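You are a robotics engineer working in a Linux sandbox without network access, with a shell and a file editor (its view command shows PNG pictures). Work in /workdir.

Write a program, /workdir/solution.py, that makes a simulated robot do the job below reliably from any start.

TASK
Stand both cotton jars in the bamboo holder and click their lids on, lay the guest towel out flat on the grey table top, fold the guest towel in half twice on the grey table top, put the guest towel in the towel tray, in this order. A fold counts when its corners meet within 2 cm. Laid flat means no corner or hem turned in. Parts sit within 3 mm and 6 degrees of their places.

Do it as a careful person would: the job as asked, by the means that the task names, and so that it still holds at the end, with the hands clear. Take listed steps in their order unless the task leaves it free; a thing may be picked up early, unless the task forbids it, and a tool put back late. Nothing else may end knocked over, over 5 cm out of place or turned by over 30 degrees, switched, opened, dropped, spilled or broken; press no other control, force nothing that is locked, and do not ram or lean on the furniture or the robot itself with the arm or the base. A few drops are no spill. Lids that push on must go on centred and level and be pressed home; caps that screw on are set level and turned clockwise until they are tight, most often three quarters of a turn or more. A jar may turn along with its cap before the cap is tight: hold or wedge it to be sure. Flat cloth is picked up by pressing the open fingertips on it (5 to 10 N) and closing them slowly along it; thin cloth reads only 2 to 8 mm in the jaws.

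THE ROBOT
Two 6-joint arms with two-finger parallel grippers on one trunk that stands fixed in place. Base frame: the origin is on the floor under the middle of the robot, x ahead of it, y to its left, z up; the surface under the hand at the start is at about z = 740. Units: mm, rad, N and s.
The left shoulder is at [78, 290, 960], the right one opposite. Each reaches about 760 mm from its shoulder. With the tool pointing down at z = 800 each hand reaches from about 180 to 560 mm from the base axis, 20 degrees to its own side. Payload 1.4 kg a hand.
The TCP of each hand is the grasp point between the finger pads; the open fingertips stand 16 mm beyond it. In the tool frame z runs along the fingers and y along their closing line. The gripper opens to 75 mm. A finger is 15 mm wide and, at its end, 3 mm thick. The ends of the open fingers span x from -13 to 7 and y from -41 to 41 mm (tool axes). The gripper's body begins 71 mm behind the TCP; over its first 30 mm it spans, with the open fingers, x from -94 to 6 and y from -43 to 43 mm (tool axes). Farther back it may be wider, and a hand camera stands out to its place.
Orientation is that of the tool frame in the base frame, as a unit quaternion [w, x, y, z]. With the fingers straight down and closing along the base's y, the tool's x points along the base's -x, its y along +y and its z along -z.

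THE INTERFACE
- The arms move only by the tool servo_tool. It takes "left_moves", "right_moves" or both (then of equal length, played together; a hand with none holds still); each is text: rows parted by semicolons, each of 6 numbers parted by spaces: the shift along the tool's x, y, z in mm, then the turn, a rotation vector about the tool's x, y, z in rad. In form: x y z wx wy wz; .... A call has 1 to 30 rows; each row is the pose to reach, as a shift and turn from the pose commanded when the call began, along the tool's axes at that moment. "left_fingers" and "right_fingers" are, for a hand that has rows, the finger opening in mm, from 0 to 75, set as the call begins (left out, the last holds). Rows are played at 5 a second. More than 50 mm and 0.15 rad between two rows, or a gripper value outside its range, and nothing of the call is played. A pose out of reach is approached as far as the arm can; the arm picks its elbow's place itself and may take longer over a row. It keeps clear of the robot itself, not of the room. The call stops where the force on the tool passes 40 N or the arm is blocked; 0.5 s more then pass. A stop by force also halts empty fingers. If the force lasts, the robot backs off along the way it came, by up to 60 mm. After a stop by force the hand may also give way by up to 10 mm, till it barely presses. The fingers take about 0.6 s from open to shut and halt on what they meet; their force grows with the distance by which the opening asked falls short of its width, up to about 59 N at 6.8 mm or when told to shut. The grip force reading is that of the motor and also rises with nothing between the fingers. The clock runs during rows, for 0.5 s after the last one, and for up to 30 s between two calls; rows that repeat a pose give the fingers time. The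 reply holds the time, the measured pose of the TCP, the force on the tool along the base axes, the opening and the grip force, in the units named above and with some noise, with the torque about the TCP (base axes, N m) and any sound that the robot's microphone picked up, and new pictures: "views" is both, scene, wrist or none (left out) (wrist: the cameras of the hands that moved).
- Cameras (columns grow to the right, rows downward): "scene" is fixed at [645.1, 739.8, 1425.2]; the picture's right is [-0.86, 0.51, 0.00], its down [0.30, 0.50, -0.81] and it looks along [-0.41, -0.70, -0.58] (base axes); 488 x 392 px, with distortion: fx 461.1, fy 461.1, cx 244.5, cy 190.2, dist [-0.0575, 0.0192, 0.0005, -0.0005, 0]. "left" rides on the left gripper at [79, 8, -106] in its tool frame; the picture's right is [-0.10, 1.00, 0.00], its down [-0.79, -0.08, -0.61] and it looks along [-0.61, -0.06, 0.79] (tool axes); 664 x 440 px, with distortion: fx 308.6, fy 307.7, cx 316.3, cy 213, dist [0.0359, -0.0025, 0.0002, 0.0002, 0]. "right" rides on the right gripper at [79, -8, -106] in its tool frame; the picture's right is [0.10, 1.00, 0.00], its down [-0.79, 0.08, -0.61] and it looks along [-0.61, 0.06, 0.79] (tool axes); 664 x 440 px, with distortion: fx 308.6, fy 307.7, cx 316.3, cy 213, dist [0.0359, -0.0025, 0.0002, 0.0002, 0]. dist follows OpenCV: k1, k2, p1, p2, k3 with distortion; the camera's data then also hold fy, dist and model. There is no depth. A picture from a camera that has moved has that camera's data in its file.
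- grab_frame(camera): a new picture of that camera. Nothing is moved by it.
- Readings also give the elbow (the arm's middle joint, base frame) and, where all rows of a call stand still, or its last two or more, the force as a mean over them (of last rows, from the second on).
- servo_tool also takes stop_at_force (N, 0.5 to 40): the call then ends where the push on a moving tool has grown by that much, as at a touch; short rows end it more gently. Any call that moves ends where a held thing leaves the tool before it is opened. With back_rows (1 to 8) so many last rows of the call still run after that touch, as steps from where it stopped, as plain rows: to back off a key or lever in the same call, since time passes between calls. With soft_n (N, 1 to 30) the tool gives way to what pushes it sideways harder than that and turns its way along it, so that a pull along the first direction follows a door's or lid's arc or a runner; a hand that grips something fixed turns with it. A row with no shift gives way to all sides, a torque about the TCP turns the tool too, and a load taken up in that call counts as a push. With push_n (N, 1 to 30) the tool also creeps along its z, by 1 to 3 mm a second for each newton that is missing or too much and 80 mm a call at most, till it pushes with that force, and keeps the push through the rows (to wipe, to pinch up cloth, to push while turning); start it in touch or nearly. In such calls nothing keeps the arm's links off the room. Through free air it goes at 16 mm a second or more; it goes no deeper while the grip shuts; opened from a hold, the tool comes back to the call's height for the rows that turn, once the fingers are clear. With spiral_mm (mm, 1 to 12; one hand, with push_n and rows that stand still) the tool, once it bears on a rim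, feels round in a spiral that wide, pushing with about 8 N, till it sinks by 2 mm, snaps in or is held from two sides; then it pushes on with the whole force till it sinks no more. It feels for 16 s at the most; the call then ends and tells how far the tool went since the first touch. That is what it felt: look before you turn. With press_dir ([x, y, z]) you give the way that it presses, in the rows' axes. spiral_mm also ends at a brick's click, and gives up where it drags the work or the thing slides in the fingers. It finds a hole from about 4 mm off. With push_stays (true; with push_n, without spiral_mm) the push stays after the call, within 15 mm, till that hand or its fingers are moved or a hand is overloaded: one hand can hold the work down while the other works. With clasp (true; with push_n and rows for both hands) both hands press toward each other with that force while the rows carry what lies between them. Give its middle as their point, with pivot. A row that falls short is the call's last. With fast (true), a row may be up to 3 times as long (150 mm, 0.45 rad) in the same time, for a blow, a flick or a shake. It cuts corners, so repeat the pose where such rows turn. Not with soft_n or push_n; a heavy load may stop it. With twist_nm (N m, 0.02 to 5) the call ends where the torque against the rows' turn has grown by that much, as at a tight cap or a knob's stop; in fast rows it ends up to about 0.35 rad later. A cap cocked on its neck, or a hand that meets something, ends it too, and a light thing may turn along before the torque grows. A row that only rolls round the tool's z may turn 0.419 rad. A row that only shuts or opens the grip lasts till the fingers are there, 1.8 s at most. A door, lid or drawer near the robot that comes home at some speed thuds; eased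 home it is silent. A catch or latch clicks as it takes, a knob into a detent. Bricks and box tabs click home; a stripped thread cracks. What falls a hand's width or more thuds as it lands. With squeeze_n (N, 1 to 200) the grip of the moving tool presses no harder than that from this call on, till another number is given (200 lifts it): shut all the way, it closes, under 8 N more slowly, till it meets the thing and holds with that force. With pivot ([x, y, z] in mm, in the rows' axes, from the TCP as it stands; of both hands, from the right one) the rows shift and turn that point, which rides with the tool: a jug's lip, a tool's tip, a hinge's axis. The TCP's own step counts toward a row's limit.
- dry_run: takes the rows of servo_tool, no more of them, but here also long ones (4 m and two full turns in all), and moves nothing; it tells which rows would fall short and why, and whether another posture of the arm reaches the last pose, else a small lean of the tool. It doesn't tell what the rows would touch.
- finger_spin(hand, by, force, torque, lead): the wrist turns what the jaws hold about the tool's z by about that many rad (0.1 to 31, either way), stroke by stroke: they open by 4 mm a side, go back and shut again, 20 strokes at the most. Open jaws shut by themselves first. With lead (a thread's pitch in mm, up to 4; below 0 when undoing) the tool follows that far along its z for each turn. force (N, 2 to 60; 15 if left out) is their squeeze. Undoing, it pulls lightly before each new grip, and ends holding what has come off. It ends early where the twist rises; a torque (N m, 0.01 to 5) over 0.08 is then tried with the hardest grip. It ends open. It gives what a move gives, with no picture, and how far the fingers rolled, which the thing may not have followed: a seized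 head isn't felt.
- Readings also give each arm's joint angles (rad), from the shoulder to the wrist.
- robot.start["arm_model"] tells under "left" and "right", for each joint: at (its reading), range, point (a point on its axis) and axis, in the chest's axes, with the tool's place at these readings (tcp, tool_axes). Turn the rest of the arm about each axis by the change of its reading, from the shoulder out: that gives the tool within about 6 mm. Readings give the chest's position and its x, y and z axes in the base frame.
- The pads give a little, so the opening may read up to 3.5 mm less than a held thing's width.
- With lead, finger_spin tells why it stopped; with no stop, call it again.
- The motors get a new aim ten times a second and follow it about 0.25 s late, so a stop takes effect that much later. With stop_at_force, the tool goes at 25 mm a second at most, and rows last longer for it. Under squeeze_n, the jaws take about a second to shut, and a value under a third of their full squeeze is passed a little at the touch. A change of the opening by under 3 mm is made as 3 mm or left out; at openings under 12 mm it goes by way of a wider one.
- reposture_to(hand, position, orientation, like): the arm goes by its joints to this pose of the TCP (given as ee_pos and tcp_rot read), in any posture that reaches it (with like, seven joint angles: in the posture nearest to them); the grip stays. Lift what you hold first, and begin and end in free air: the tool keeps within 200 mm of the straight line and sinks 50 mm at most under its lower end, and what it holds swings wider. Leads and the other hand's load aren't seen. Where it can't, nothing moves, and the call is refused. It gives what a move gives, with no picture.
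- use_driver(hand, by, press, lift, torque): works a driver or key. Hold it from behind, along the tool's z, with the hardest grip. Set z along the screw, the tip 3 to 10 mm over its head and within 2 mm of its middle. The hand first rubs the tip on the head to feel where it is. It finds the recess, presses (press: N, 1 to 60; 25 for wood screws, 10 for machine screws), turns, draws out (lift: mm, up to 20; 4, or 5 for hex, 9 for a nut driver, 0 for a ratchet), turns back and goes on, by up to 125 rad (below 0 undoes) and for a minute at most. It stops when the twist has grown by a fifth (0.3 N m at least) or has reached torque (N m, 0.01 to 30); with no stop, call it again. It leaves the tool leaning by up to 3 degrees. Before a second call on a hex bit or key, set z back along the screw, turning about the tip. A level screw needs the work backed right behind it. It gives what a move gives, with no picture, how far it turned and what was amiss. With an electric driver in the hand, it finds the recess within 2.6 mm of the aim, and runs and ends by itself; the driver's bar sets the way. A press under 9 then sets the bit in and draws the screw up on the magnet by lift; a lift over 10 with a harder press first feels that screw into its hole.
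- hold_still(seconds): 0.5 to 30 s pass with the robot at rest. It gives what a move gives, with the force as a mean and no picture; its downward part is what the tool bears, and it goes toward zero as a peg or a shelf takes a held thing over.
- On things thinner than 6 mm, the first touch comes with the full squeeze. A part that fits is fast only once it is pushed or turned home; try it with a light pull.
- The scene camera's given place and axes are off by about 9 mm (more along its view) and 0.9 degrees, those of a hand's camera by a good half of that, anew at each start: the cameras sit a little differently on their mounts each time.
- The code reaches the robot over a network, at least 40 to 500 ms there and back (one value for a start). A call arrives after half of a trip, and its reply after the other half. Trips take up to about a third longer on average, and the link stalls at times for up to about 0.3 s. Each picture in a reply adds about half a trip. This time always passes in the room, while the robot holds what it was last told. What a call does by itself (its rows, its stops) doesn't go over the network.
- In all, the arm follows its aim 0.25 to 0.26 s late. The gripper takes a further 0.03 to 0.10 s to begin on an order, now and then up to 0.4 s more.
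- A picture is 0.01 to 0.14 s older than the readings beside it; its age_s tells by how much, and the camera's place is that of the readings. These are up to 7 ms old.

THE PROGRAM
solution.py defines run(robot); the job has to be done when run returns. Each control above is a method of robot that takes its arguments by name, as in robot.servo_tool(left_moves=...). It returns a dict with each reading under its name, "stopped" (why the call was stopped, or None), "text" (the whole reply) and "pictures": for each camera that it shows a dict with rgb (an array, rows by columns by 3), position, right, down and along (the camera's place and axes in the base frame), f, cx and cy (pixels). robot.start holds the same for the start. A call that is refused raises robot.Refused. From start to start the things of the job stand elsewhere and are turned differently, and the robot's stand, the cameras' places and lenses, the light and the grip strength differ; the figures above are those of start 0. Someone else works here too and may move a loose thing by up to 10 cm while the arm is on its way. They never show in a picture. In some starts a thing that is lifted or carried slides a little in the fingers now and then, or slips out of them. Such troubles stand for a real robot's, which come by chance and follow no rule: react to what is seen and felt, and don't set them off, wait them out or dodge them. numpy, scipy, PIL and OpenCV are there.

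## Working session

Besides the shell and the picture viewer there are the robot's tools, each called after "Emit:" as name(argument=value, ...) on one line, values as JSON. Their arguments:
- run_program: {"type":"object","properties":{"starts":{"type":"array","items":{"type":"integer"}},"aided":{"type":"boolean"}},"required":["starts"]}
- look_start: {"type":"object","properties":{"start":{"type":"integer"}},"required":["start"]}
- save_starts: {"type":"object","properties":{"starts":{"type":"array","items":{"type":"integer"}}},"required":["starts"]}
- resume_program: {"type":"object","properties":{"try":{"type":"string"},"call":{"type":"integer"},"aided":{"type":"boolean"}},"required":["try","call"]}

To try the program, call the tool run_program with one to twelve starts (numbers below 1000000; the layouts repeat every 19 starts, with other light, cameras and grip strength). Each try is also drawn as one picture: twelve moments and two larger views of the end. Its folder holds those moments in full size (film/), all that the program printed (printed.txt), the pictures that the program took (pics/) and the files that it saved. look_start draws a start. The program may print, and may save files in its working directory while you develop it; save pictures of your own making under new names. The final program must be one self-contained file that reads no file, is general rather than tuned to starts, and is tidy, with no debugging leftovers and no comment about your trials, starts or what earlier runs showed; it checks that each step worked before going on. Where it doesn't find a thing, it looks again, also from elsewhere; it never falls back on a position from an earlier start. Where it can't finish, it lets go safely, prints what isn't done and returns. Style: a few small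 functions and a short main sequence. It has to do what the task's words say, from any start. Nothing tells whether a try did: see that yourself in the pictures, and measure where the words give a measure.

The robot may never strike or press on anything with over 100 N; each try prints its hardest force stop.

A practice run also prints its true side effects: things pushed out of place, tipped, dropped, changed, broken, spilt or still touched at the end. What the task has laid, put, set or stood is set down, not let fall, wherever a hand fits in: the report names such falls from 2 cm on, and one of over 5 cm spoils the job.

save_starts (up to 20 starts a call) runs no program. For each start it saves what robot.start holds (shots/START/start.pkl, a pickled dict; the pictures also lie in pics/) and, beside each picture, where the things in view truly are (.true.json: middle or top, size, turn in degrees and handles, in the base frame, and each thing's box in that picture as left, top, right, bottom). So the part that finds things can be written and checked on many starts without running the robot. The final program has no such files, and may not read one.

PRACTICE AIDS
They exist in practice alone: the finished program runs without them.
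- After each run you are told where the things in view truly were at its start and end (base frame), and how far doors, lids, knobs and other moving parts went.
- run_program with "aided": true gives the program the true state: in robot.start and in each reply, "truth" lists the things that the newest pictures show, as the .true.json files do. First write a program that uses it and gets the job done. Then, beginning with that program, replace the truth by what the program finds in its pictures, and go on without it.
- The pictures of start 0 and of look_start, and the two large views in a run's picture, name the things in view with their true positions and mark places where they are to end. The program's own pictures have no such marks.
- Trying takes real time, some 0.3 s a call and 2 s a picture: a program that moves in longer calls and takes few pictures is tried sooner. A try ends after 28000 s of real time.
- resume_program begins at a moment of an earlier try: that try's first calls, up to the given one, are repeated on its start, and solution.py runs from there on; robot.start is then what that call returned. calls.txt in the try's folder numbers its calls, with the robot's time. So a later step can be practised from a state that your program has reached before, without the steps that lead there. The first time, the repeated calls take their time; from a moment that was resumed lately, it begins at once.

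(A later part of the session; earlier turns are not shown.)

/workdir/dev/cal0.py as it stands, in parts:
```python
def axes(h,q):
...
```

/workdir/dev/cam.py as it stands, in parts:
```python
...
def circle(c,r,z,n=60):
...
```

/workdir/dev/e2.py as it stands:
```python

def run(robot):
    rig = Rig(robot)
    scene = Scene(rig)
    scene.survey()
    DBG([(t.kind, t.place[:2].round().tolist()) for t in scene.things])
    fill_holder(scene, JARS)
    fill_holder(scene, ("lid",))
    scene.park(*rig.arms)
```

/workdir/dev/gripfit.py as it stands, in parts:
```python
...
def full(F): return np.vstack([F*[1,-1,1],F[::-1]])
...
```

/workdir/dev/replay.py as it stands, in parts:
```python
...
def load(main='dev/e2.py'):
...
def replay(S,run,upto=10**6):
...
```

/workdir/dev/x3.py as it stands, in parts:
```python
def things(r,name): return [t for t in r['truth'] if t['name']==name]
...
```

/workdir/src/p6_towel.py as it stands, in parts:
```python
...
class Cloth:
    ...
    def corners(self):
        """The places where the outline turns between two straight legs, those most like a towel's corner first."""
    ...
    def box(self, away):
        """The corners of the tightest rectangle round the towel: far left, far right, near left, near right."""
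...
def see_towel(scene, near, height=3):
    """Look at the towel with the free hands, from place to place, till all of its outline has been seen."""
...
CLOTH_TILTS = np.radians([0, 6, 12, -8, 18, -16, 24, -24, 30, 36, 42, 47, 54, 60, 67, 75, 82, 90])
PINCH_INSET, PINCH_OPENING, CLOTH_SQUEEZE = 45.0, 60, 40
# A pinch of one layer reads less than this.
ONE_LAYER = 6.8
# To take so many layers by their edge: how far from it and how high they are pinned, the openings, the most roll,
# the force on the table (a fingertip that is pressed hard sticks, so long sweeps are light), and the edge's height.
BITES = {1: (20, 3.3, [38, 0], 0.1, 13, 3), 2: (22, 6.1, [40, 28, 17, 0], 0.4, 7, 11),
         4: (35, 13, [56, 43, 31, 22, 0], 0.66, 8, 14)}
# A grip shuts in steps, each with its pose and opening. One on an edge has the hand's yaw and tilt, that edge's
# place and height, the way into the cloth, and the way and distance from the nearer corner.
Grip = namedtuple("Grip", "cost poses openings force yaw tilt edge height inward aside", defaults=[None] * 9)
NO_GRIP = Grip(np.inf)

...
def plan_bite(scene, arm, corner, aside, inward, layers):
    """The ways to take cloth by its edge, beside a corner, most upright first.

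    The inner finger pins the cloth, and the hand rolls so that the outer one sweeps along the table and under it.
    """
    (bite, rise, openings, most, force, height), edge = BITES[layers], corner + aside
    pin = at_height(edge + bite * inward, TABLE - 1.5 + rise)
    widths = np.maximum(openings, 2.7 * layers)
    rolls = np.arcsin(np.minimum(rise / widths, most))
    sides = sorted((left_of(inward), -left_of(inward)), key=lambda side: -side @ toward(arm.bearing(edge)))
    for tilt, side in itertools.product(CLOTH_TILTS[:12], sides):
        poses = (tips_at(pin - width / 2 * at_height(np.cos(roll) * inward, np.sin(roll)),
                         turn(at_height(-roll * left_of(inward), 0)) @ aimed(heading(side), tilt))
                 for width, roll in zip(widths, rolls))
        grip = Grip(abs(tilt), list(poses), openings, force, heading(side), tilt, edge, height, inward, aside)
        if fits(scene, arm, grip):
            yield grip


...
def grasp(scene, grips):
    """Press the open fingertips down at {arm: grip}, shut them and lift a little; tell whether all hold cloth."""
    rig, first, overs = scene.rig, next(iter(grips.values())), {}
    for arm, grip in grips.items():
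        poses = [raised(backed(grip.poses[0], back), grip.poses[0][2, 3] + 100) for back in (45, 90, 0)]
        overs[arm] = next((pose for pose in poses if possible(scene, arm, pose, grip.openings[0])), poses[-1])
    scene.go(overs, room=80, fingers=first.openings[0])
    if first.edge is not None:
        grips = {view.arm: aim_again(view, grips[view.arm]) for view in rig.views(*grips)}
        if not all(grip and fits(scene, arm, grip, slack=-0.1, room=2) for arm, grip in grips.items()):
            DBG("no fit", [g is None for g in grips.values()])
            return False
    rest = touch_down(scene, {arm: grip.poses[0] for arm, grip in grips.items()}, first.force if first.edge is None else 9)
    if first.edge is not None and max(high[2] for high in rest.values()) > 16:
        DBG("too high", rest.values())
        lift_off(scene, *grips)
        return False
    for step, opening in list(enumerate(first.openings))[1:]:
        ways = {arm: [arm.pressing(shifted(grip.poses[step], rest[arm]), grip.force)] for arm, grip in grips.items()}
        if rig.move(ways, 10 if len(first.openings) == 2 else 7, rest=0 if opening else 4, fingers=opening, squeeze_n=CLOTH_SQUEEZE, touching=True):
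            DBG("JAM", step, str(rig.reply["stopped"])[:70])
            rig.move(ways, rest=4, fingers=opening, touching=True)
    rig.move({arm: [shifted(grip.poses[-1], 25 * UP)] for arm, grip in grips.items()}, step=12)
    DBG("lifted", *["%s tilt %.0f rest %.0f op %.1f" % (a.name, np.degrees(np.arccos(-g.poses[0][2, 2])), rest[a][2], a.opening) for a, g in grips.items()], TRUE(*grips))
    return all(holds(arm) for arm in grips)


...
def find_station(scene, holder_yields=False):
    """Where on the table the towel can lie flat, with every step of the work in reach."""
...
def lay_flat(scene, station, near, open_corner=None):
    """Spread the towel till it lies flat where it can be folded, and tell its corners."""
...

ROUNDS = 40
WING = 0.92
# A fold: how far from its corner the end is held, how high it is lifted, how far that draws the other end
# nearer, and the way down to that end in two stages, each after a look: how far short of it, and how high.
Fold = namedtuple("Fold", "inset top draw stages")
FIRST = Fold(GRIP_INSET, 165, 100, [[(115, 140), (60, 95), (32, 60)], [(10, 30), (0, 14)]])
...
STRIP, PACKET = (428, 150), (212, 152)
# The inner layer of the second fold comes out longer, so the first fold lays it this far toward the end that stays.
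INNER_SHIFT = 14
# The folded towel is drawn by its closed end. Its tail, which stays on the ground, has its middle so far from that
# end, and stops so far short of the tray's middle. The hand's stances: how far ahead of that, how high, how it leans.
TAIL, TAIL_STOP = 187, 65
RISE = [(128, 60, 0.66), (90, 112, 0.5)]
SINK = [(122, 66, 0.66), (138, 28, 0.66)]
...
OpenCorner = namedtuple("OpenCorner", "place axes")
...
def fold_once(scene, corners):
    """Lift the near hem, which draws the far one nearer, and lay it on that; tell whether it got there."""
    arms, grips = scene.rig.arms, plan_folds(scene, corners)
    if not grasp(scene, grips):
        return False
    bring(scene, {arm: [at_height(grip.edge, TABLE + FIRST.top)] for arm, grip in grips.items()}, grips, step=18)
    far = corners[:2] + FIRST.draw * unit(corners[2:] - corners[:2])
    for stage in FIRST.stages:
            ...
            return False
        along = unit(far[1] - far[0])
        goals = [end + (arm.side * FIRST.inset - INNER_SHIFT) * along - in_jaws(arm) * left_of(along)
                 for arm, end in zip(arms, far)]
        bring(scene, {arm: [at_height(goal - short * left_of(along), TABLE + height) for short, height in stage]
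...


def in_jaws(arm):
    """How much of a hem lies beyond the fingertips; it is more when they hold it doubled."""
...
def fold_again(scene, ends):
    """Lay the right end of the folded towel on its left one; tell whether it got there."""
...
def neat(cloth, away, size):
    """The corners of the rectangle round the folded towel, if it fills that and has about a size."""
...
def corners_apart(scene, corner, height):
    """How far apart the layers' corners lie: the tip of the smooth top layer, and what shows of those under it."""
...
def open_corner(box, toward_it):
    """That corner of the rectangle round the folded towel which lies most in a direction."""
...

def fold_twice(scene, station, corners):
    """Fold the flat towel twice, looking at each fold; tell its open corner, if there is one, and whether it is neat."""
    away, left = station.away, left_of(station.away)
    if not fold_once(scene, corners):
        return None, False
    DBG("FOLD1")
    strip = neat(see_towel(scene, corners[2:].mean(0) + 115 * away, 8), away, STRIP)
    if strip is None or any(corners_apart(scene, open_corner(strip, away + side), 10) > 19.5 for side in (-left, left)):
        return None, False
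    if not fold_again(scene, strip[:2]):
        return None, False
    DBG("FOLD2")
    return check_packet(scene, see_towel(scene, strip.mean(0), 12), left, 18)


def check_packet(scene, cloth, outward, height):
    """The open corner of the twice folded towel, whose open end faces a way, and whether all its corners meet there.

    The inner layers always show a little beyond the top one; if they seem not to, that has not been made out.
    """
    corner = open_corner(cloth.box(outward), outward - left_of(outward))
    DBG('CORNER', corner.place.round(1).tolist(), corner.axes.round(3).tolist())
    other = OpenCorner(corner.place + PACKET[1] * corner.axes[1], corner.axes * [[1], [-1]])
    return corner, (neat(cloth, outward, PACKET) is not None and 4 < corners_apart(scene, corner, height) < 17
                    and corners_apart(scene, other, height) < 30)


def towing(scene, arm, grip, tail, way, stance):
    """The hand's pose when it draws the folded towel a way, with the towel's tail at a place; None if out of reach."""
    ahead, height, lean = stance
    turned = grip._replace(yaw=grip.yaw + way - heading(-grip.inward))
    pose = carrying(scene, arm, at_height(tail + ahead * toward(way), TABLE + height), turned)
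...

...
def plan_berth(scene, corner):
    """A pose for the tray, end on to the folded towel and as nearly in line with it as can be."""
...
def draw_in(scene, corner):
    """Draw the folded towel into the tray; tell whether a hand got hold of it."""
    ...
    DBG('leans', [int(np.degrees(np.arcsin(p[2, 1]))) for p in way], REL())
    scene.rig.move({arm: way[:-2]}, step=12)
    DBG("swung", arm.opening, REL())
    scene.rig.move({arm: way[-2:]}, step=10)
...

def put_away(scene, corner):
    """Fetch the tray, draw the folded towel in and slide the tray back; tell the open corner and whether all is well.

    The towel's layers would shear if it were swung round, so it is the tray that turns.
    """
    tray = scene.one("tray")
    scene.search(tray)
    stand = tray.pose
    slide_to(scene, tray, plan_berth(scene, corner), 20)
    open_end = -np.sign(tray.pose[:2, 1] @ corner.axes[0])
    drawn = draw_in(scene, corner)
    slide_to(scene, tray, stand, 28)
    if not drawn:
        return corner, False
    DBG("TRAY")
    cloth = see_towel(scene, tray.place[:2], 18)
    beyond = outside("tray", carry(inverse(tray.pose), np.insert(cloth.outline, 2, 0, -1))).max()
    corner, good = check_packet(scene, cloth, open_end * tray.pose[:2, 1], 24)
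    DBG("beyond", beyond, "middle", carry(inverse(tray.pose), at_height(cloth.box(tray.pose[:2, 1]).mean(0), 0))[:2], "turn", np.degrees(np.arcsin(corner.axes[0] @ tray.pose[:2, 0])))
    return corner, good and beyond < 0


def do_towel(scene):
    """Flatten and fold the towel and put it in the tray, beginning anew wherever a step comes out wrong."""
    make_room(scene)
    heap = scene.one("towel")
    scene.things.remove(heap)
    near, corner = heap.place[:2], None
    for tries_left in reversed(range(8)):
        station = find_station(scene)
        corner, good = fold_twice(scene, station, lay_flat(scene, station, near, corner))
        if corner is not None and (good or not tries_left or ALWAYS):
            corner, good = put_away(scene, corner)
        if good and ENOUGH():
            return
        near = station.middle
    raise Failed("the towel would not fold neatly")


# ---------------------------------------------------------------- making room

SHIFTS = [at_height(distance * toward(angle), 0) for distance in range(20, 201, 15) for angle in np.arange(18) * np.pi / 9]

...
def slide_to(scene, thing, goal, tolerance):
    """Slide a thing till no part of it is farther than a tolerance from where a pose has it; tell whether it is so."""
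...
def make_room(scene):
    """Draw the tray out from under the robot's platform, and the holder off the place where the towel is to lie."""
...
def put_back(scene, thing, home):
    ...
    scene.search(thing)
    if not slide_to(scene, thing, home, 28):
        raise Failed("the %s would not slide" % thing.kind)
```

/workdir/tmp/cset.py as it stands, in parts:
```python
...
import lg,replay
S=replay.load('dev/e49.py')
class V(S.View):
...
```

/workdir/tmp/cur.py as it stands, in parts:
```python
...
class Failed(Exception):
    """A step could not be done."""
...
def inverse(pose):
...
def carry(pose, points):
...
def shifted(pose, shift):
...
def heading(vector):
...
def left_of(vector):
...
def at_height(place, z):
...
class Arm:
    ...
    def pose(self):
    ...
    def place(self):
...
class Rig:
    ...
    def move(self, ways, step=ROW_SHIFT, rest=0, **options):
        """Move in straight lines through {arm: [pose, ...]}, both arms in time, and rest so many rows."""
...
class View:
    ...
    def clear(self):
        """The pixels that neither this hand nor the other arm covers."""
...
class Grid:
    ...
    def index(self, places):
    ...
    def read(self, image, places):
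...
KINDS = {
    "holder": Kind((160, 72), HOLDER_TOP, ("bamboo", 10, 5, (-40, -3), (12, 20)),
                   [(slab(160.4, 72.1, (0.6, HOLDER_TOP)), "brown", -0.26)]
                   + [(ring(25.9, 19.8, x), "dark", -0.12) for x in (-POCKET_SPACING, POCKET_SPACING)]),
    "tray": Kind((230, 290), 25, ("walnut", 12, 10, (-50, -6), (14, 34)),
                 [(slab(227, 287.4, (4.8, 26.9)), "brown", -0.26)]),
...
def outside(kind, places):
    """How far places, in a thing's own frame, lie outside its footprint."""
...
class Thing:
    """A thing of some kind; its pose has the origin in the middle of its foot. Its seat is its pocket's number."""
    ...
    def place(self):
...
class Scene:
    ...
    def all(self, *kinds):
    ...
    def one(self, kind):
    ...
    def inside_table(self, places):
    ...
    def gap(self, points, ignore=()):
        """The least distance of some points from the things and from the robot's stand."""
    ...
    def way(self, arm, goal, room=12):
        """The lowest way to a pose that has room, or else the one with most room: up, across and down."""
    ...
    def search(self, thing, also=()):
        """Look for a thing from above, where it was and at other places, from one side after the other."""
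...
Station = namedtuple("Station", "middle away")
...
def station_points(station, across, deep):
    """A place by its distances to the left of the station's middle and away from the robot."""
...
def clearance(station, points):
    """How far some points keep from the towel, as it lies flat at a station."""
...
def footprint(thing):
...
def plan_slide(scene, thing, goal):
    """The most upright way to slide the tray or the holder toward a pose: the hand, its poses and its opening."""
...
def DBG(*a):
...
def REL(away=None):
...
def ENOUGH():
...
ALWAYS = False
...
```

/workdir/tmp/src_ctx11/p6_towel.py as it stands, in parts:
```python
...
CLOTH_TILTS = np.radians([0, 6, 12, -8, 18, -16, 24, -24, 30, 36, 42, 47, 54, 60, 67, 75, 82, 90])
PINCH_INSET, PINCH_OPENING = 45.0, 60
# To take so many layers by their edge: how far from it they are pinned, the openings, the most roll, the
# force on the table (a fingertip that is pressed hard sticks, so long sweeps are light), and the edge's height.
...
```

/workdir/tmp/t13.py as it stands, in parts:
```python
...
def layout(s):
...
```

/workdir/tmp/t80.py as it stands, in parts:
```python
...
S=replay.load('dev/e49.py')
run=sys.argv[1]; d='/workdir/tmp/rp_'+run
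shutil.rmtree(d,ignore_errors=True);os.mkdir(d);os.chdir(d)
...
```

```bash
cd /workdir; ls -ld --time-style=full-iso runs/09[0-9]* runs/10[01]* | awk '{print substr($7,1,8), $9}' | tail -32 | paste - - - -; cat dev/replay.py; head -12 runs/102_start117/dbg.txt | cut -c1-200; grep -n "slid\|holder" runs/102_start117/dbg.txt | cut -c1-150 | head -20
```

```text
03:53:37 runs/092_start80	03:57:51 runs/093_start80	04:00:22 runs/094_start80	04:03:06 runs/095_start80
04:08:17 runs/096_start80	04:12:36 runs/097_start80	04:17:07 runs/098_start80	05:11:51 runs/099_start100
04:33:15 runs/099_start101	05:17:37 runs/099_start102	05:17:46 runs/099_start103	05:13:06 runs/099_start107
05:07:58 runs/099_start110	04:59:08 runs/099_start111	05:08:48 runs/099_start113	04:58:54 runs/099_start114
05:14:35 runs/099_start96	05:09:42 runs/099_start98	05:09:27 runs/099_start99	05:37:45 runs/100_start80
05:42:32 runs/101_start115	05:42:05 runs/101_start116	05:42:45 runs/101_start117	05:42:03 runs/101_start118
05:41:58 runs/101_start120	05:42:01 runs/101_start122	05:42:47 runs/101_start123	05:42:01 runs/101_start125
05:42:49 runs/101_start127	05:42:49 runs/101_start129	05:42:04 runs/101_start130	05:42:39 runs/101_start131
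"""Offline replay of a logged run with the present source; hooks by monkeypatching."""
import sys,os;sys.path.insert(0,'/workdir/dev');sys.path.insert(0,'/workdir')
import lg
def load(main='dev/e2.py'):
    import glob,types
    src=''.join(open(f).read() for f in sorted(glob.glob('/workdir/src/p[1-6]_*.py')))+open('/workdir/'+main).read()+open('/workdir/dev/logwrap.py').read()
    open('/workdir/tmp/cur.py','w').write(src)
    sys.path.insert(0,'/workdir/tmp');import cur
    return cur
def replay(S,run,upto=10**6):
    F='/workdir/runs/'+run;lg.link(F)
    S.LOG=S.Logged(None,F,upto)
    try:S._run(S.LOG)
    except KeyboardInterrupt:pass
[21] PLAN white jar right [50.  35.1 18.9] 1.7
[24] take white jar 2.7 [581.6  63.9 740. ]
[26] take white jar 0.5 [581.8  64.3 740. ]
[27] at grip [-0.7 -0.5 -0.7]
[30] held white jar [-0.1 -0.3 -2.5] [ 2.1 -3.9 29.6] 0.44
[30] support holder 0.8 [ 523.9 -138.3  740. ]
[32] down False [-0.7  0.1  0.7] [-0.8  0.1  2.2]
[35] holder 1.4
[35] confirm [-2.5  0.1  0. ]
[35] PLAN green jar right [55.  48.3 19.7] 3.1
[37] take green jar 3.2 [689.2 -88.1 740. ]
[39] take green jar 2.2 [688.4 -86.  740. ]
6:[30] support holder 0.8 [ 523.9 -138.3  740. ]
8:[35] holder 1.4
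15:[43] support holder 1.7 [ 524.1 -137.9  740. ]
17:[48] holder 3.2
32:[69] holder None
52:[95] holder 0.7
54:[95] slide tray [-77.9 -54.4   0. ] right 0.0
55:[104] slid [4.2 1.7 0.6] 
57:[110] slide tray [72.9 51.5 -0.7] right 0.0
58:[118] slid [-2.2 -3.6  0.3] 
```

```bash
cd /workdir; cat > tmp/t90.py <<'E'
import sys,os,shutil,traceback,time;sys.path.insert(0,'/workdir/dev');sys.path.insert(0,'/workdir/tmp')
import replay,pickle,numpy as np,cv2
S=replay.load('dev/e49.py')
d='/workdir/tmp/rp';shutil.rmtree(d,ignore_errors=True);os.mkdir(d);os.chdir(d)
class Stop(BaseException):pass
fs=S.find_station
def hook(scene,holder_yields=False):
    st=fs(scene,holder_yields);S.ST=st;raise Stop
S.find_station=hook
try: replay.replay(S,'102_start117',104)
except Stop: pass
S.find_station=fs
sc=S.SCENE
pickle.dump(dict(things=[(t.kind,t.pose,t.seat) for t in sc.things],arms=[(a.errors,a.mount,a.joints,a.order,a.reading) for a in sc.rig.arms],st=tuple(S.ST)),open('/workdir/tmp/s117.pkl','wb'))
E
time python3 tmp/t90.py
cat > tmp/t91.py <<'E'
import sys;sys.path.insert(0,'/workdir/tmp');from t13 import *
D=pickle.load(open('/workdir/tmp/s117.pkl','rb'))
sc,_=layout(3);sc.things=[S.Thing(*t) for t in D['things']]
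for a,d in zip(sc.rig.arms,D['arms']): a.errors,a.mount,a.joints,a.order,a.reading=d
st=S.Station(*D['st']);h=sc.one('holder');own=[h]+sc.all(*S.LOOSE)
pts=S.footprint(h);clear=lambda p:S.clearance(st,p)-42
print('clear',clear(pts),'gap',sc.gap(pts,own),'inside',sc.inside_table(pts).min())
room,margin=min(15,sc.gap(pts,own)),min(130,sc.inside_table(pts).min())
for sh in S.SHIFTS:
    if clear(pts+sh)>0: print(sh.round(),round(sc.inside_table(pts+sh).min()),round(sc.gap(pts+sh,own)),sc.inside_table(pts+sh).min()>=margin and sc.gap(pts+sh,own)>=room and S.plan_slide(sc,h,S.shifted(h.pose,sh)) is not None)
im=np.full((600,800,3),255,np.uint8);px=lambda p:np.stack([400-np.asarray(p)[...,1]/2,520-np.asarray(p)[...,0]/2],-1).round().astype(np.int32)
for t in sc.things:
    z=S.KINDS[t.kind].size;print(t.kind,t.place.round(),z)
    if len(z)==2: cv2.polylines(im,[px(S.carry(t.pose,np.array([[1,1,0],[1,-1,0],[-1,-1,0],[-1,1,0]])*[z[0]/2,z[1]/2,0]))],True,(0,0,0))
    else: cv2.circle(im,px(t.place).tolist(),int(z[0]/2),(0,0,255))
F=S.station_points(st,np.array([1,-1,1,-1])*206,np.array([1,1,-1,-1])*145);cv2.polylines(im,[px(F[[0,1,3,2]])],True,(160,160,0),2)
cv2.rectangle(im,px([168,437]).tolist(),px([-68,-437]).tolist(),(150,150,150))
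cv2.imwrite('/workdir/tmp/v.png',im)
E
python3 tmp/t91.py
```

```text
clear -182.4326405555917 gap 61.806278204386274 inside 210.31578591848796
table [ 373. -383.  740.] (1400, 700)
holder [ 519. -140.  740.] (160, 72)
tray [ -14. -634.  740.] (230, 290)
towel [ 310. -310.  740.] (240,)
white jar [ 560. -127.  748.] (49,)
green jar [ 477. -151.  748.] (49,)
lid [ 560. -127.  812.] (49,)
lid [ 477. -151.  812.] (49,)
real	0m39.219s
user	0m40.812s
sys	0m0.428s
```

View /workdir/tmp/v.png

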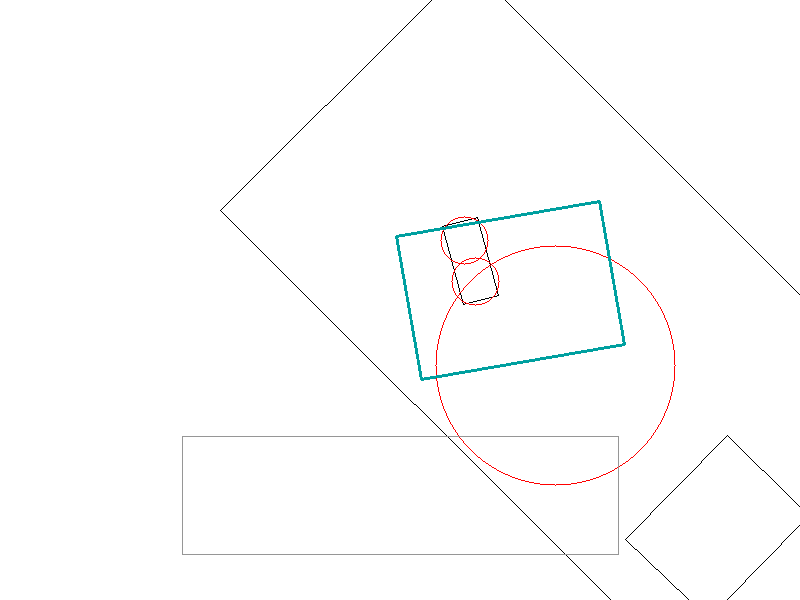

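```bash
cd /workdir; cp -r src src_0700; sed -i 's/for distance in range(20, 201, 15)/for distance in range(20, 321, 15)/' src/p6_towel.py; python3 tmp/t91.py | head -30; sed -n 1,345p src/p5_jars.py
```

```text
clear -182.4326405555917 gap 61.806278204386274 inside 210.31578591848796
[215.   0.   0.] 185 254 True
[202.  74.   0.] 142 271 True
[230.   0.   0.] 174 268 True
[216.  79.   0.] 129 286 False
[176. 148.   0.] 108 292 False
[-40. 227.   0.] 22 225 False
[216. -79.   0.] 138 234 True
[245.   0.   0.] 164 283 True
[230.  84.   0.] 115 301 False
[188. 157.   0.] 93 307 False
[ 43. 241.   0.] 70 281 False
[-43. 241.   0.] 10 222 False
[-122.  212.    0.] -26 142 False
[230. -84.   0.] 125 247 False
[260.   0.   0.] 153 297 True
[244.  89.   0.] 101 316 False
[199. 167.   0.] 78 322 False
[ 45. 256.   0.] 61 295 False
[-45. 256.   0.] -3 219 False
[-130.  225.    0.] -41 134 False
[244. -89.   0.] 111 259 False
[275.   0.   0.] 143 312 False
[258.  94.   0.] 88 331 False
[211. 177.   0.] 63 337 False
[ 48. 271.   0.] 53 309 False
[-48. 271.   0.] -15 217 False
[-137.  238.    0.] -55 127 False
[258. -94.   0.] 98 271 False
[290.   0.   0.] 132 326 False


# ---------------------------------------------------------------- jars and lids

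SQUEEZE = 40
EASY_REACH = 655
LONG_SLIDE = 12
TILTS = np.radians([0, 10, -10, 20, -20, 30, -30, 38, -40, 45, 50, 55, 60])
# For picking up and for letting go: the jaws' opening; and the width that they then hold.
Jaws = namedtuple("Jaws", "taking leaving width")
JAWS = {"lid": Jaws(46, 34, 16), "green jar": Jaws(75, 66, 49), "white jar": Jaws(75, 66, 49)}
Plan = namedtuple("Plan", "cost thing arm tilt take_yaw put_yaw", defaults=[None] * 5)
IN_HAND = np.array([2.0, 2.0, 3.0, 0.015, 0.015, 0.3])


class Lost(Failed):
    """A thing is not where it was thought to be; the arguments are the thing and other places to try."""


def hand_on(kind, place, yaw, tilt):
    """The tool's pose when it holds a jar by its wall, or a lid by its knob, that stands at a place."""
    rotation = aimed(yaw, tilt)
    if kind == "lid":
        height, pad = LID_TOP + 1.5 + 7 * np.cos(tilt) + 6 * abs(np.sin(tilt)), [0, 0, 9]
    else:
        height, pad = 40 + 8 * abs(np.sin(tilt)), [-3, 0, 3]
    return frame(place + UP * height - rotation @ pad, rotation)


def backed(pose, distance):
    return pose @ frame([0, 0, -distance])


def best_yaw(scene, arm, thing, place, tilt, opening):
    """The cost and heading of the best way to hold a thing at a place with some tilt."""
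    best = (np.inf, 0.0)
    touching = [t for t in scene.things if t is thing or t.kind == "towel" or length(t.place[:2] - place[:2]) < 10]
    free = copy.copy(arm)
    free.held = None
    for swerve in sorted(np.radians(np.arange(-90, 91, 15)), key=abs):
        yaw = arm.bearing(place) + swerve
        pose = hand_on(thing.kind, place, yaw, tilt)
        slack = min(arm.slack(p) for p in (pose, backed(pose, 85), shifted(pose, 40 * UP)))
        barred = any(length(twist_of(inverse(pose) @ other) * np.repeat([1, 100], 3)) < 30 for other in scene.barred)
        if slack < 0.03 or abs(swerve) > best[0] or barred:
            continue
        room = min(scene.room(free, backed(pose, back), opening, touching) for back in (0, 45, 95))
        if room > 3:
            best = min(best, (abs(swerve) + 0.15 * max(0, 14 - room) + 6 * max(0, 0.25 - slack), yaw))
    return best


def plan_carry(scene, thing, source, target):
    """The easiest way to carry a thing from one place to another in one grip; endless cost if none."""
    jaws, best = JAWS[thing.kind], Plan(np.inf)
    for arm, tilt in itertools.product(scene.rig.arms, TILTS):
        lean = 2 * abs(tilt) + 10 * max(0, tilt - 0.8) * (thing.kind == "lid")
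        if lean < best.cost and max(arm.distance(source), arm.distance(target)) < 740:
            put_cost, put_yaw = best_yaw(scene, arm, thing, target, tilt, jaws.leaving)
            if put_cost < best.cost:
                take_cost, take_yaw = best_yaw(scene, arm, thing, source, tilt, jaws.taking)
                best = min(best, Plan(lean + take_cost + put_cost, thing, arm, tilt, take_yaw, put_yaw), key=by_first)
    return best


def free_places(scene, near, count):
    """Places on the table, within easy reach and with room round them, the nearest first."""
    places = [at_height(p, TABLE) for p in Grid(near, 420, 60).places.reshape(-1, 2)]
    places = [p for p in places if 260 < min(arm.distance(p) for arm in scene.rig.arms) < 560
              and scene.inside_table(p) > 60 and min(scene.gap(p[None]), p[0] - 190) > 65]
    return sorted(places, key=lambda p: length(p[:2] - near[:2]))[:count]


def plan_relay(scene, thing, target):
    """A free place from which a thing is easily brought to its target: the cost in all, and the plan to get there."""
    best = (np.inf, None, None)
    for place in free_places(scene, (thing.place + target) / 2, 20):
        onward = plan_carry(scene, thing, place, target).cost
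        if onward < best[0]:
            plan = plan_carry(scene, thing, thing.place, place)
            best = min(best, (onward + plan.cost, place, plan), key=by_first)
    return best


def holding(arm):
    return -5 < arm.opening - JAWS[arm.held.kind].width < 3


def take(scene, plan):
    """Close in on a thing, looking at it twice on the way, and grip it."""
    rig, arm, thing, jaws = scene.rig, plan.arm, plan.thing, JAWS[plan.thing.kind]
    scene.park(rig.other(arm))

    def grip(back):
        return backed(hand_on(thing.kind, thing.place, plan.take_yaw, plan.tilt), back)

    def still_there(view, reach):
        """One that is cocked on the holder is matched only from above, and is taken where it was seen then."""
        off = scene.refind(view, thing)
        DBG("take", thing.kind, off, thing.place)
        return thing.place[2] > TABLE + 1 if off is None else off < reach

    if not still_there(scene.look({arm: grip(95)}, fingers=75)[0], 15):
        raise Lost(thing)
    rig.move({arm: [grip(50)]}, step=20, fingers=max(60, jaws.taking))
    if still_there(rig.views(arm)[0], 10):
        rig.move({arm: [grip(back) for back in (30, 20, 12, 8, 4, 2, 0)]}, 10, fingers=jaws.taking)
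    if length(arm.place - grip(0)[:3, 3]) > 8:
        scene.barred += [grip(0)] * rig.stopped
        rig.move({arm: [backed(arm.pose, 45)]})
        raise Lost(thing)
    DBG("at grip", twist_of(inverse(grip(0)) @ arm.pose)[:3])
    arm.held = Thing(thing.kind, inverse(arm.pose) @ thing.pose)
    arm.held.pose[1, 3] = 0
    rig.stay([arm], 6, fingers=0, squeeze_n=SQUEEZE)
    scene.moved(thing, thing.pose)
    scene.things.remove(thing)


def let_go(scene, arm, thing, place):
    """Open the fingers, rise clear and draw back; the thing is thought to stand at a place then."""
    scene.rig.stay([arm], 4, fingers=JAWS[thing.kind].leaving)
    arm.held, thing.pose = None, frame(place)
    scene.things.append(thing)
    scene.rig.move({arm: [shifted(backed(arm.pose, back), up * UP) for back, up in ((0, 5), (0, 10), (5, 12), (80, 12))]}, 20)


def check_grip(scene, plan):
    """If the thing has left the fingers, it is somewhere on the way here."""
    if not holding(plan.arm):
        DBG("DROPPED", plan.arm.opening, NEWS())
        here, source = plan.arm.place, plan.thing.place
        let_go(scene, plan.arm, plan.thing, at_height(here, TABLE))
        raise Lost(plan.thing, source, (here + source) / 2)


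def see_held(view):
    """Measure how far the held thing has slid in the fingers; a jar's outline tells only of a long slide."""
    arm, held = view.arm, view.arm.held
    slides = [(0, 0, 0), (5, 0, 0), (10, 0, 0)]
    if held.kind != "lid":
        slides = itertools.product(range(0, 45, 7), (0, 10), (0, 0.2, -0.2))
    best = (0.4, held.pose)
    for down, aside, swing in slides:
        guess = nudge([aside, 0, 0, 0, swing, 0]) @ held.pose @ frame(-down * UP)
        found = fit(view, held.kind, arm.pose @ guess, 8, IN_HAND)
        if convincing(found, 0.25, 0):
            pose = arm.mount @ found.seen
            best = max(best, (found.matched + 0.1 * (length(pose[:3, 3] - held.place) < 10), pose), key=by_first)
    slid = length(best[1][:3, 3] - held.place) + 20 * length(best[1][:3, 2] - held.pose[:3, 2])
    DBG("held", held.kind, (best[1] - held.pose)[:3, 3], 57 * twist_of(inverse(held.pose) @ best[1])[3:], "%.2f" % best[0])
    if held.kind == "lid" or slid > LONG_SLIDE:
        held.pose = best[1]
    return slid


def upright_at(arm, place, yaw):
    """The tool's pose that stands what it holds upright at a place."""
    tool = inverse(arm.held.pose)
    return frame(place, about_z(yaw - heading(tool[:, 1]) + np.pi / 2)) @ tool


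def foot(arm):
    return (arm.pose @ arm.held.pose)[:3, 3]


def hover(scene, plan, place):
    """Carry the held thing close to a place; give the view from there, less that thing, and how far it has slid."""
    arm = plan.arm
    goal = upright_at(arm, place, plan.put_yaw)
    poses = [shifted(backed(goal, back), up * UP) for back, up in ((65, 0), (50, 22), (30, 40), (0, 50))]
    check_grip(scene, plan)
    scene.park(scene.rig.other(arm))
    for _ in range(2):
        stopped = scene.go({arm: next((p for p in poses if scene.room(arm, p) > 10), poses[-1])}, step=23, rest=1)
        check_grip(scene, plan)
        if not stopped:
            break
    view = scene.rig.views(arm)[0]
    slid = see_held(view)
    return view.without([Thing(arm.held.kind, arm.pose @ arm.held.pose).body]), slid


def lower(scene, plan, place, depth):
    """Lower the held thing into a hole of some depth, feeling round if it meets the rim; tell whether it is in."""
    rig, arm = scene.rig, plan.arm
    over = upright_at(arm, place + (depth + 7) * UP, plan.put_yaw)
    low_enough = place[2] + {0: 8, LID_PLUG: 4}.get(depth, 3)
    rig.move({arm: [raised(over, (arm.place[2] + over[2, 3]) / 2), over]}, step=5, stop_at_force=18)
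    for force in (14, 22):
        check_grip(scene, plan)
        rig.move({arm: [upright_at(arm, place - (2 if depth else 12) * UP, plan.put_yaw)]}, step=3, stop_at_force=force)
        DBG("down", rig.stopped, foot(arm) - place, arm.force)
        if foot(arm)[2] < low_enough:
            return True
        if see_held(rig.views(arm)[0]) > LONG_SLIDE:
            return False
        if depth:
            rig.stay([arm], 4, push_n=10, spiral_mm=5, press_dir=(-UP @ arm.pose[:3, :3]).round(4).tolist())
            DBG("spiral", foot(arm) - place, arm.force, NEWS())
    return foot(arm)[2] < low_enough


def click(rig, arm):
    """Press the held lid down, harder the second time, till it is heard to snap home."""
    for force in (25, 32):
        if "snap" not in rig.heard:
            rig.press(arm, force)
            DBG("click", force, foot(arm), arm.force, NEWS())
    return "snap" in rig.heard


def pockets(scene):
    return carry(scene.one("holder").pose, [[x, 0, POCKET_FLOOR] for x in (-POCKET_SPACING, POCKET_SPACING)])


def reach_to(scene, place):
    return min(arm.distance(place) for arm in scene.rig.arms)


def seated(scene, kinds, index):
    return [thing for thing in scene.all(*kinds) if thing.seat == index]


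def seat(scene, kind, index):
    """What a jar or lid is to stand on at one of the pockets, where exactly, and how deep it sinks in."""
    if kind != "lid":
        return scene.one("holder"), pockets(scene)[index], HOLDER_TOP - POCKET_FLOOR
    jar = seated(scene, JARS, index)[0]
    return jar, jar.place + UP * (JAR_HEIGHT - LID_PLUG), LID_PLUG


def bring_home(scene, plan, index):
    """Bring the held thing into its seat, measuring that on the way; tell whether it got there."""
    rig, arm, thing, holder, searched = scene.rig, plan.arm, plan.thing, scene.one("holder"), False
    for _ in range(5):
        support, place, _ = seat(scene, thing.kind, index)
        cost, yaw = best_yaw(scene, arm, thing, place, plan.tilt, JAWS[thing.kind].leaving)
        if cost == np.inf:
            break
        plan, before = plan._replace(put_yaw=yaw), support.pose
        view, slid = hover(scene, plan, place)
        if slid > LONG_SLIDE:
            break
        off = scene.refind(view, support)
        DBG("support", support.kind, off, support.place)
        if not searched and (off is None or off > 10 and support is not holder):
            support.pose, searched = before, True
            scene.search(holder)
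        elif off is None or off <= 10:
            rig.heard, searched = "", False
            done = lower(scene, plan, *seat(scene, thing.kind, index)[1:]) and (thing.kind != "lid" or click(rig, arm))
            scene.moved(holder, holder.pose)
            if done:
                return True
            rig.move({arm: [shifted(arm.pose, 25 * UP)]}, step=10)
    return False


def put_aside(scene, plan, places):
    """Set the held thing down on the table, at the first of some places that the hand gets to."""
    for place in places:
        cost, yaw = best_yaw(scene, plan.arm, plan.thing, place, plan.tilt, JAWS[plan.thing.kind].leaving)
        if cost < np.inf:
            plan = plan._replace(put_yaw=yaw)
            hover(scene, plan, place)
            if not lower(scene, plan, place, 0):
                lower(scene, plan, place, 0)
            return let_go(scene, plan.arm, plan.thing, place)
    raise Failed("there is no place to put the %s down" % plan.thing.kind)


def draw_holder(scene, arm):
    """If a pocket is beyond easy reach, draw the holder nearer by the jar that a hand holds in it."""
    holder, far = scene.one("holder"), max(pockets(scene), key=lambda p: reach_to(scene, p))
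    if reach_to(scene, far) <= EASY_REACH + 10:
        return
    outline = carry(holder.pose, np.vstack([ring(36, 0, x) for x in (-50, 0, 50)]))
    pulls = [at_height(-toward(one.bearing(far) + aside) * (one.distance(far) - EASY_REACH) / np.cos(aside), 0)
             for one in scene.rig.arms for aside in (0, 0.35, -0.35, 0.7, -0.7)]
    pulls = [pull for pull in pulls if arm.slack(shifted(arm.pose, pull)) > 0] or [np.zeros(3)]
    others = scene.all("towel", "holder") + [jar for jar in scene.all(*JARS) if jar.seat is not None]
    pull = max(pulls, key=lambda pull: min(25, scene.gap(outline + pull, others)) - 0.1 * length(pull))
    DBG("pull", pull)
    scene.rig.move({arm: [shifted(arm.pose, pull + 2 * UP)]}, step=6)
    scene.moved(holder, shifted(holder.pose, pull))


def fill_pocket(scene, kinds, empty):
    """Carry the handiest loose jar or lid to an empty seat, or else to a place from which that is easier."""
    index = next((k for k in empty if reach_to(scene, pockets(scene)[k]) < EASY_REACH + 40), empty[-1])
    place = seat(scene, kinds[0], index)[1]
    loose = seated(scene, kinds, None)
    loose = [thing for thing in loose if thing.place[2] > TABLE + 1] or loose
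    plan = min((plan_carry(scene, thing, thing.place, place) for thing in loose), key=by_first)
    if plan.cost > 3:
        cost, aside, relay = min((plan_relay(scene, thing, place) for thing in loose), key=by_first)
        if cost < plan.cost:
            DBG("RELAY", relay.thing.kind, relay.arm.name, np.degrees(relay[3:]), aside)
            take(scene, relay)
            return put_aside(scene, relay, [aside] + free_places(scene, aside, 20))
    if plan.cost == np.inf:
        raise Failed("no hand can bring a %s to the holder" % loose[0].kind)
    DBG("PLAN", plan.thing.kind, plan.arm.name, np.degrees(plan[3:]), plan.cost)
    take(scene, plan)
    home = bring_home(scene, plan, index)
    if home and kinds == JARS:
        draw_holder(scene, plan.arm)
        if index != empty[0]:
            scene.rig.move({plan.arm: [shifted(plan.arm.pose, 30 * UP)]}, step=8)
            index = next((k for k in empty if bring_home(scene, plan, k)), None)
    if not home or index is None:
        return put_aside(scene, plan, free_places(scene, plan.thing.place, 40))
    let_go(scene, plan.arm, plan.thing, seat(scene, plan.thing.kind, index)[1])
    plan.thing.seat = index
    confirm(scene, plan.arm, plan.thing)


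def confirm(scene, arm, thing):
    """See that a jar or lid sits in its seat; if not, it counts as loose again."""
    view, holder = scene.rig.views(arm)[0], scene.one("holder")
    DBG("holder", scene.refind(view, holder))
    for again in (False, True):
        if again:
            view = scene.search(holder)
        pose = scene.measure(view, thing)
        DBG("confirm", pose is not None and pose[:3, 3] - thing.place)
        if pose is not None and length(pose[:3, 3] - thing.place) < 6:
            return
    thing.pose, thing.seat = frame(at_height(thing.place, TABLE)), None
    raise Lost(thing)


def fill_holder(scene, kinds):
    """Give each pocket its jar, or each jar its lid, the farther one first."""
    for _ in range(12):
        empty = [k for k in (0, 1) if not seated(scene, kinds, k)]
        if not empty:
            return
        try:
            fill_pocket(scene, kinds, sorted(empty, key=lambda k: -reach_to(scene, pockets(scene)[k])))
        except Lost as lost:
            DBG("lost")
            scene.search(lost.args[0], lost.args[1:])
    raise Failed("a %s would not go into its place" % kinds[0])
```

```bash
cd /workdir; python3 - <<'E'
import re
p='src/p6_towel.py';s=open(p).read()
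def rep(a,b,n=1):
    global s
    assert s.count(a)==n,(a,s.count(a));s=s.replace(a,b)
rep('''PINCH_INSET, PINCH_OPENING, CLOTH_SQUEEZE = 45.0, 60, 40
''','''PINCH_INSET, PINCH_OPENING = 45.0, 60
''')
rep('''# the force on the table (a fingertip that is pressed hard sticks, so long sweeps are light), and the edge's height.
BITES = {1: (20, 3.3, [38, 0], 0.1, 13, 3), 2: (22, 6.1, [40, 28, 17, 0], 0.4, 7, 11),
         4: (35, 13, [56, 43, 31, 22, 0], 0.66, 8, 14)}
''','''# the force on the table (a fingertip that is pressed hard sticks), the squeeze, and the edge's height.
BITES = {1: (20, 3.3, [38, 0], 0.1, 13, 40, 3), 2: (24, 7.5, [42, 29, 17, 0], 0.4, 7, 40, 11),
         4: (35, 13, [56, 43, 31, 22, 0], 0.66, 8, 40, 14)}
''')
rep('''"cost poses openings force yaw tilt edge height inward aside", defaults=[None] * 9)''','''"cost poses openings force squeeze yaw tilt edge height inward aside", defaults=[40] + [None] * 6)''')
rep('NO_GRIP = Grip(np.inf)','NO_GRIP = Grip(np.inf, None, None, None)')
rep('(bite, rise, openings, most, force, height), edge','(bite, rise, openings, most, force, squeeze, height), edge')
rep('openings, force, heading(side)','openings, force, squeeze, heading(side)')
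rep('''        if rig.move(ways, 10 if len(first.openings) == 2 else 7, rest=0 if opening else 4, fingers=opening, squeeze_n=CLOTH_SQUEEZE, touching=True):
''','''        if rig.move(ways, 10 if len(first.openings) == 2 else 7, rest=0 if opening else 4,
                    fingers=opening, squeeze_n=first.squeeze, touching=True):
''')
rep('''INNER_SHIFT = 14
''','''# That makes the hem spring askew, so one hand lays it farther and the other less far.
INNER_SHIFT, SKEW = 14, 6
''')
rep('''        goals = [end + (arm.side * FIRST.inset - INNER_SHIFT) * along - in_jaws(arm) * left_of(along)
''','''        goals = [end + (arm.side * FIRST.inset - INNER_SHIFT) * along + (arm.side * SKEW - in_jaws(arm)) * left_of(along)
''')
a=s.index('def fold_twice');b=s.index('def towing')
s=s[:a]+'''def fold_twice(scene, station, corners):
    """Fold the flat towel twice, looking at each fold; tell its open corner, if any, and how far apart its corners lie."""
    away, left = station.away, left_of(station.away)
    if not fold_once(scene, corners):
        return None, np.inf
    DBG("FOLD1")
    strip = neat(see_towel(scene, corners[2:].mean(0) + 115 * away, 8), away, STRIP)
    if strip is None or any(corners_apart(scene, open_corner(strip, away + side), 10) > F1_GATE for side in (-left, left)):
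        return None, np.inf
    VARY("F2")
    if not fold_again(scene, strip[:2]):
        return None, np.inf
    DBG("FOLD2")
    return check_packet(scene, see_towel(scene, strip.mean(0), 12), left, 18)


def check_packet(scene, cloth, outward, height):
    """The open corner of the twice folded towel, whose open end faces a way, and how far apart its corners lie there.

    The inner layers always show a little beyond the top one; if they seem not to, that has not been made out.
    """
    corner = open_corner(cloth.box(outward), outward - left_of(outward))
    DBG('CORNER', corner.place.round(1).tolist(), corner.axes.round(3).tolist())
    other = OpenCorner(corner.place + PACKET[1] * corner.axes[1], corner.axes * [[1], [-1]])
    if neat(cloth, outward, PACKET) is None:
        return corner, np.inf
    spread = corners_apart(scene, corner, height)
    return corner, spread if spread > 4 and (spread > MEETING or corners_apart(scene, other, height) < 30) else np.inf


'''+s[b:]
rep('''WING = 0.92
''','''WING = 0.92
MEETING, F1_GATE = 20, 19.5
''')
a=s.index('def put_away');b=s.index('# ---------------------------------------------------------------- making room')
s=s[:a]+'''def put_away(scene, corner):
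    """Fetch the tray, draw the folded towel in and slide the tray back; tell what check_packet tells.

    The towel's layers would shear if it were swung round, so it is the tray that turns.
    """
    tray = scene.one("tray")
    scene.search(tray)
    stand = tray.pose
    VARY("DRAG")
    slide_to(scene, tray, plan_berth(scene, corner), 20)
    open_end = -np.sign(tray.pose[:2, 1] @ corner.axes[0])
    if not draw_in(scene, corner):
        slide_to(scene, tray, stand, 28)
        return corner, np.inf
    DBG("TRAY")
    _, spread = check_packet(scene, see_towel(scene, tray.place[:2], 18), open_end * tray.pose[:2, 1], 24)
    slide_to(scene, tray, stand, 28)
    cloth, outward = see_towel(scene, tray.place[:2], 18), open_end * tray.pose[:2, 1]
    beyond = outside("tray", carry(inverse(tray.pose), np.insert(cloth.outline, 2, 0, -1))).max()
    DBG("beyond", beyond, "middle", carry(inverse(tray.pose), at_height(cloth.box(tray.pose[:2, 1]).mean(0), 0))[:2], REL())
    return open_corner(cloth.box(outward), outward - left_of(outward)), spread if beyond < 0 else np.inf


def do_towel(scene):
    """Flatten and fold the towel and put it in the tray, beginning anew wherever a step comes out wrong.

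    The first results have to be within the measure by a margin, since it is only read to a few millimetres.
    """
    make_room(scene)
    heap = scene.one("towel")
    scene.things.remove(heap)
    near, corner = heap.place[:2], None
    for margin in np.linspace(3, 0, TRIES):
        station = find_station(scene)
        corner, spread = fold_twice(scene, station, lay_flat(scene, station, near, corner))
        if corner is not None and (spread < MEETING - margin / 2 or not margin or ALWAYS and spread < 27):
            corner, spread_in_tray = put_away(scene, corner)
            if max(spread, spread_in_tray + margin) < MEETING and ENOUGH():
                return
        near = station.middle
    raise Failed("the towel would not fold neatly")


'''+s[b:]
rep('ROUNDS = 40\n','TRIES, ROUNDS = 12, 40\n')
rep('slide_to(scene, thing, home, 28)','slide_to(scene, thing, home, 35)')
rep('''    scene.rig.move({arm: way[:-2]}, step=12)
''','''    scene.rig.move({arm: way[:-2]}, step=DRAG_STEP)
''')
rep('TAIL, TAIL_STOP = 187, 65\n','TAIL, TAIL_STOP, DRAG_STEP = 187, 65, 12\n')
open(p,'w').write(s)
E
grep -n "RISE\b\|TAIL\b\|SINK" src/p6_towel.py | head -20; grep -h "swung\|down .*REL\|lifted.*tilt 1[35] .*op [789]" runs/102_start1{29,30,31,18,20}/dbg.txt | cut -c1-48
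```

```text
608:TAIL, TAIL_STOP, DRAG_STEP = 187, 65, 12
609:RISE = [(128, 60, 0.66), (90, 112, 0.5)]
610:SINK = [(122, 66, 0.66), (138, 28, 0.66)]
791:    tray, lead = scene.one("tray"), RISE[-1][0]
792:    tail, way = grip.edge + TAIL * grip.inward, heading(-grip.inward)
794:    steps = [(tail, way, stance) for stance in RISE]
798:        steps.append((tail, way, RISE[-1]))
799:    poses = [towing(scene, arm, grip, *step) for step in steps + [(tail, way, stance) for stance in SINK]]
819:    start = corner.place + [PACKET[0] - TAIL + RISE[-1][0], PACKET[1] / 2] @ corner.axes
[316] lifted right tilt 13 rest 1 op 7.2 [[486,1
[318] swung 7.1 REL [[-6,6,14],[0,0,10],[-3,-16,
[319] down 7.1 REL [[-6,5,14],[0,0,10],[-3,-17,2
[288] lifted right tilt 13 rest 2 op 8.5 [[483,1
[290] swung 8.4 REL [[0,0,9],[-8,6,15],[-7,4,21]
[291] down 8.4 REL [[0,0,9],[-8,6,15],[-7,4,21],
[425] lifted right tilt 13 rest 2 op 8.0 [[486,1
[427] swung 7.6 REL [[-9,6,15],[0,0,10],[6,-15,2
[428] down 7.6 REL [[-8,6,15],[0,0,10],[6,-15,28
[466] lifted right tilt 13 rest 1 op 7.8 [[469,2
[468] swung 7.8 REL [[0,6,15],[0,0,9],[7,-12,30]
[469] down 7.5 REL [[0,6,15],[0,0,9],[7,-13,30],
[488] lifted right tilt 13 rest 3 op 8.3 [[505,2
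[490] swung 8.3 REL [[2,4,21],[1,-8,31],[0,0,9],
[491] down 8.3 REL [[1,4,21],[0,-9,31],[0,0,9],[
[458] lifted right tilt 13 rest 0 op 8.8 [[478,2
[460] swung 8.1 REL [[0,0,9],[-7,6,14],[-9,8,22]
[461] down 8.1 REL [[0,0,9],[-7,6,14],[-10,8,22]
```

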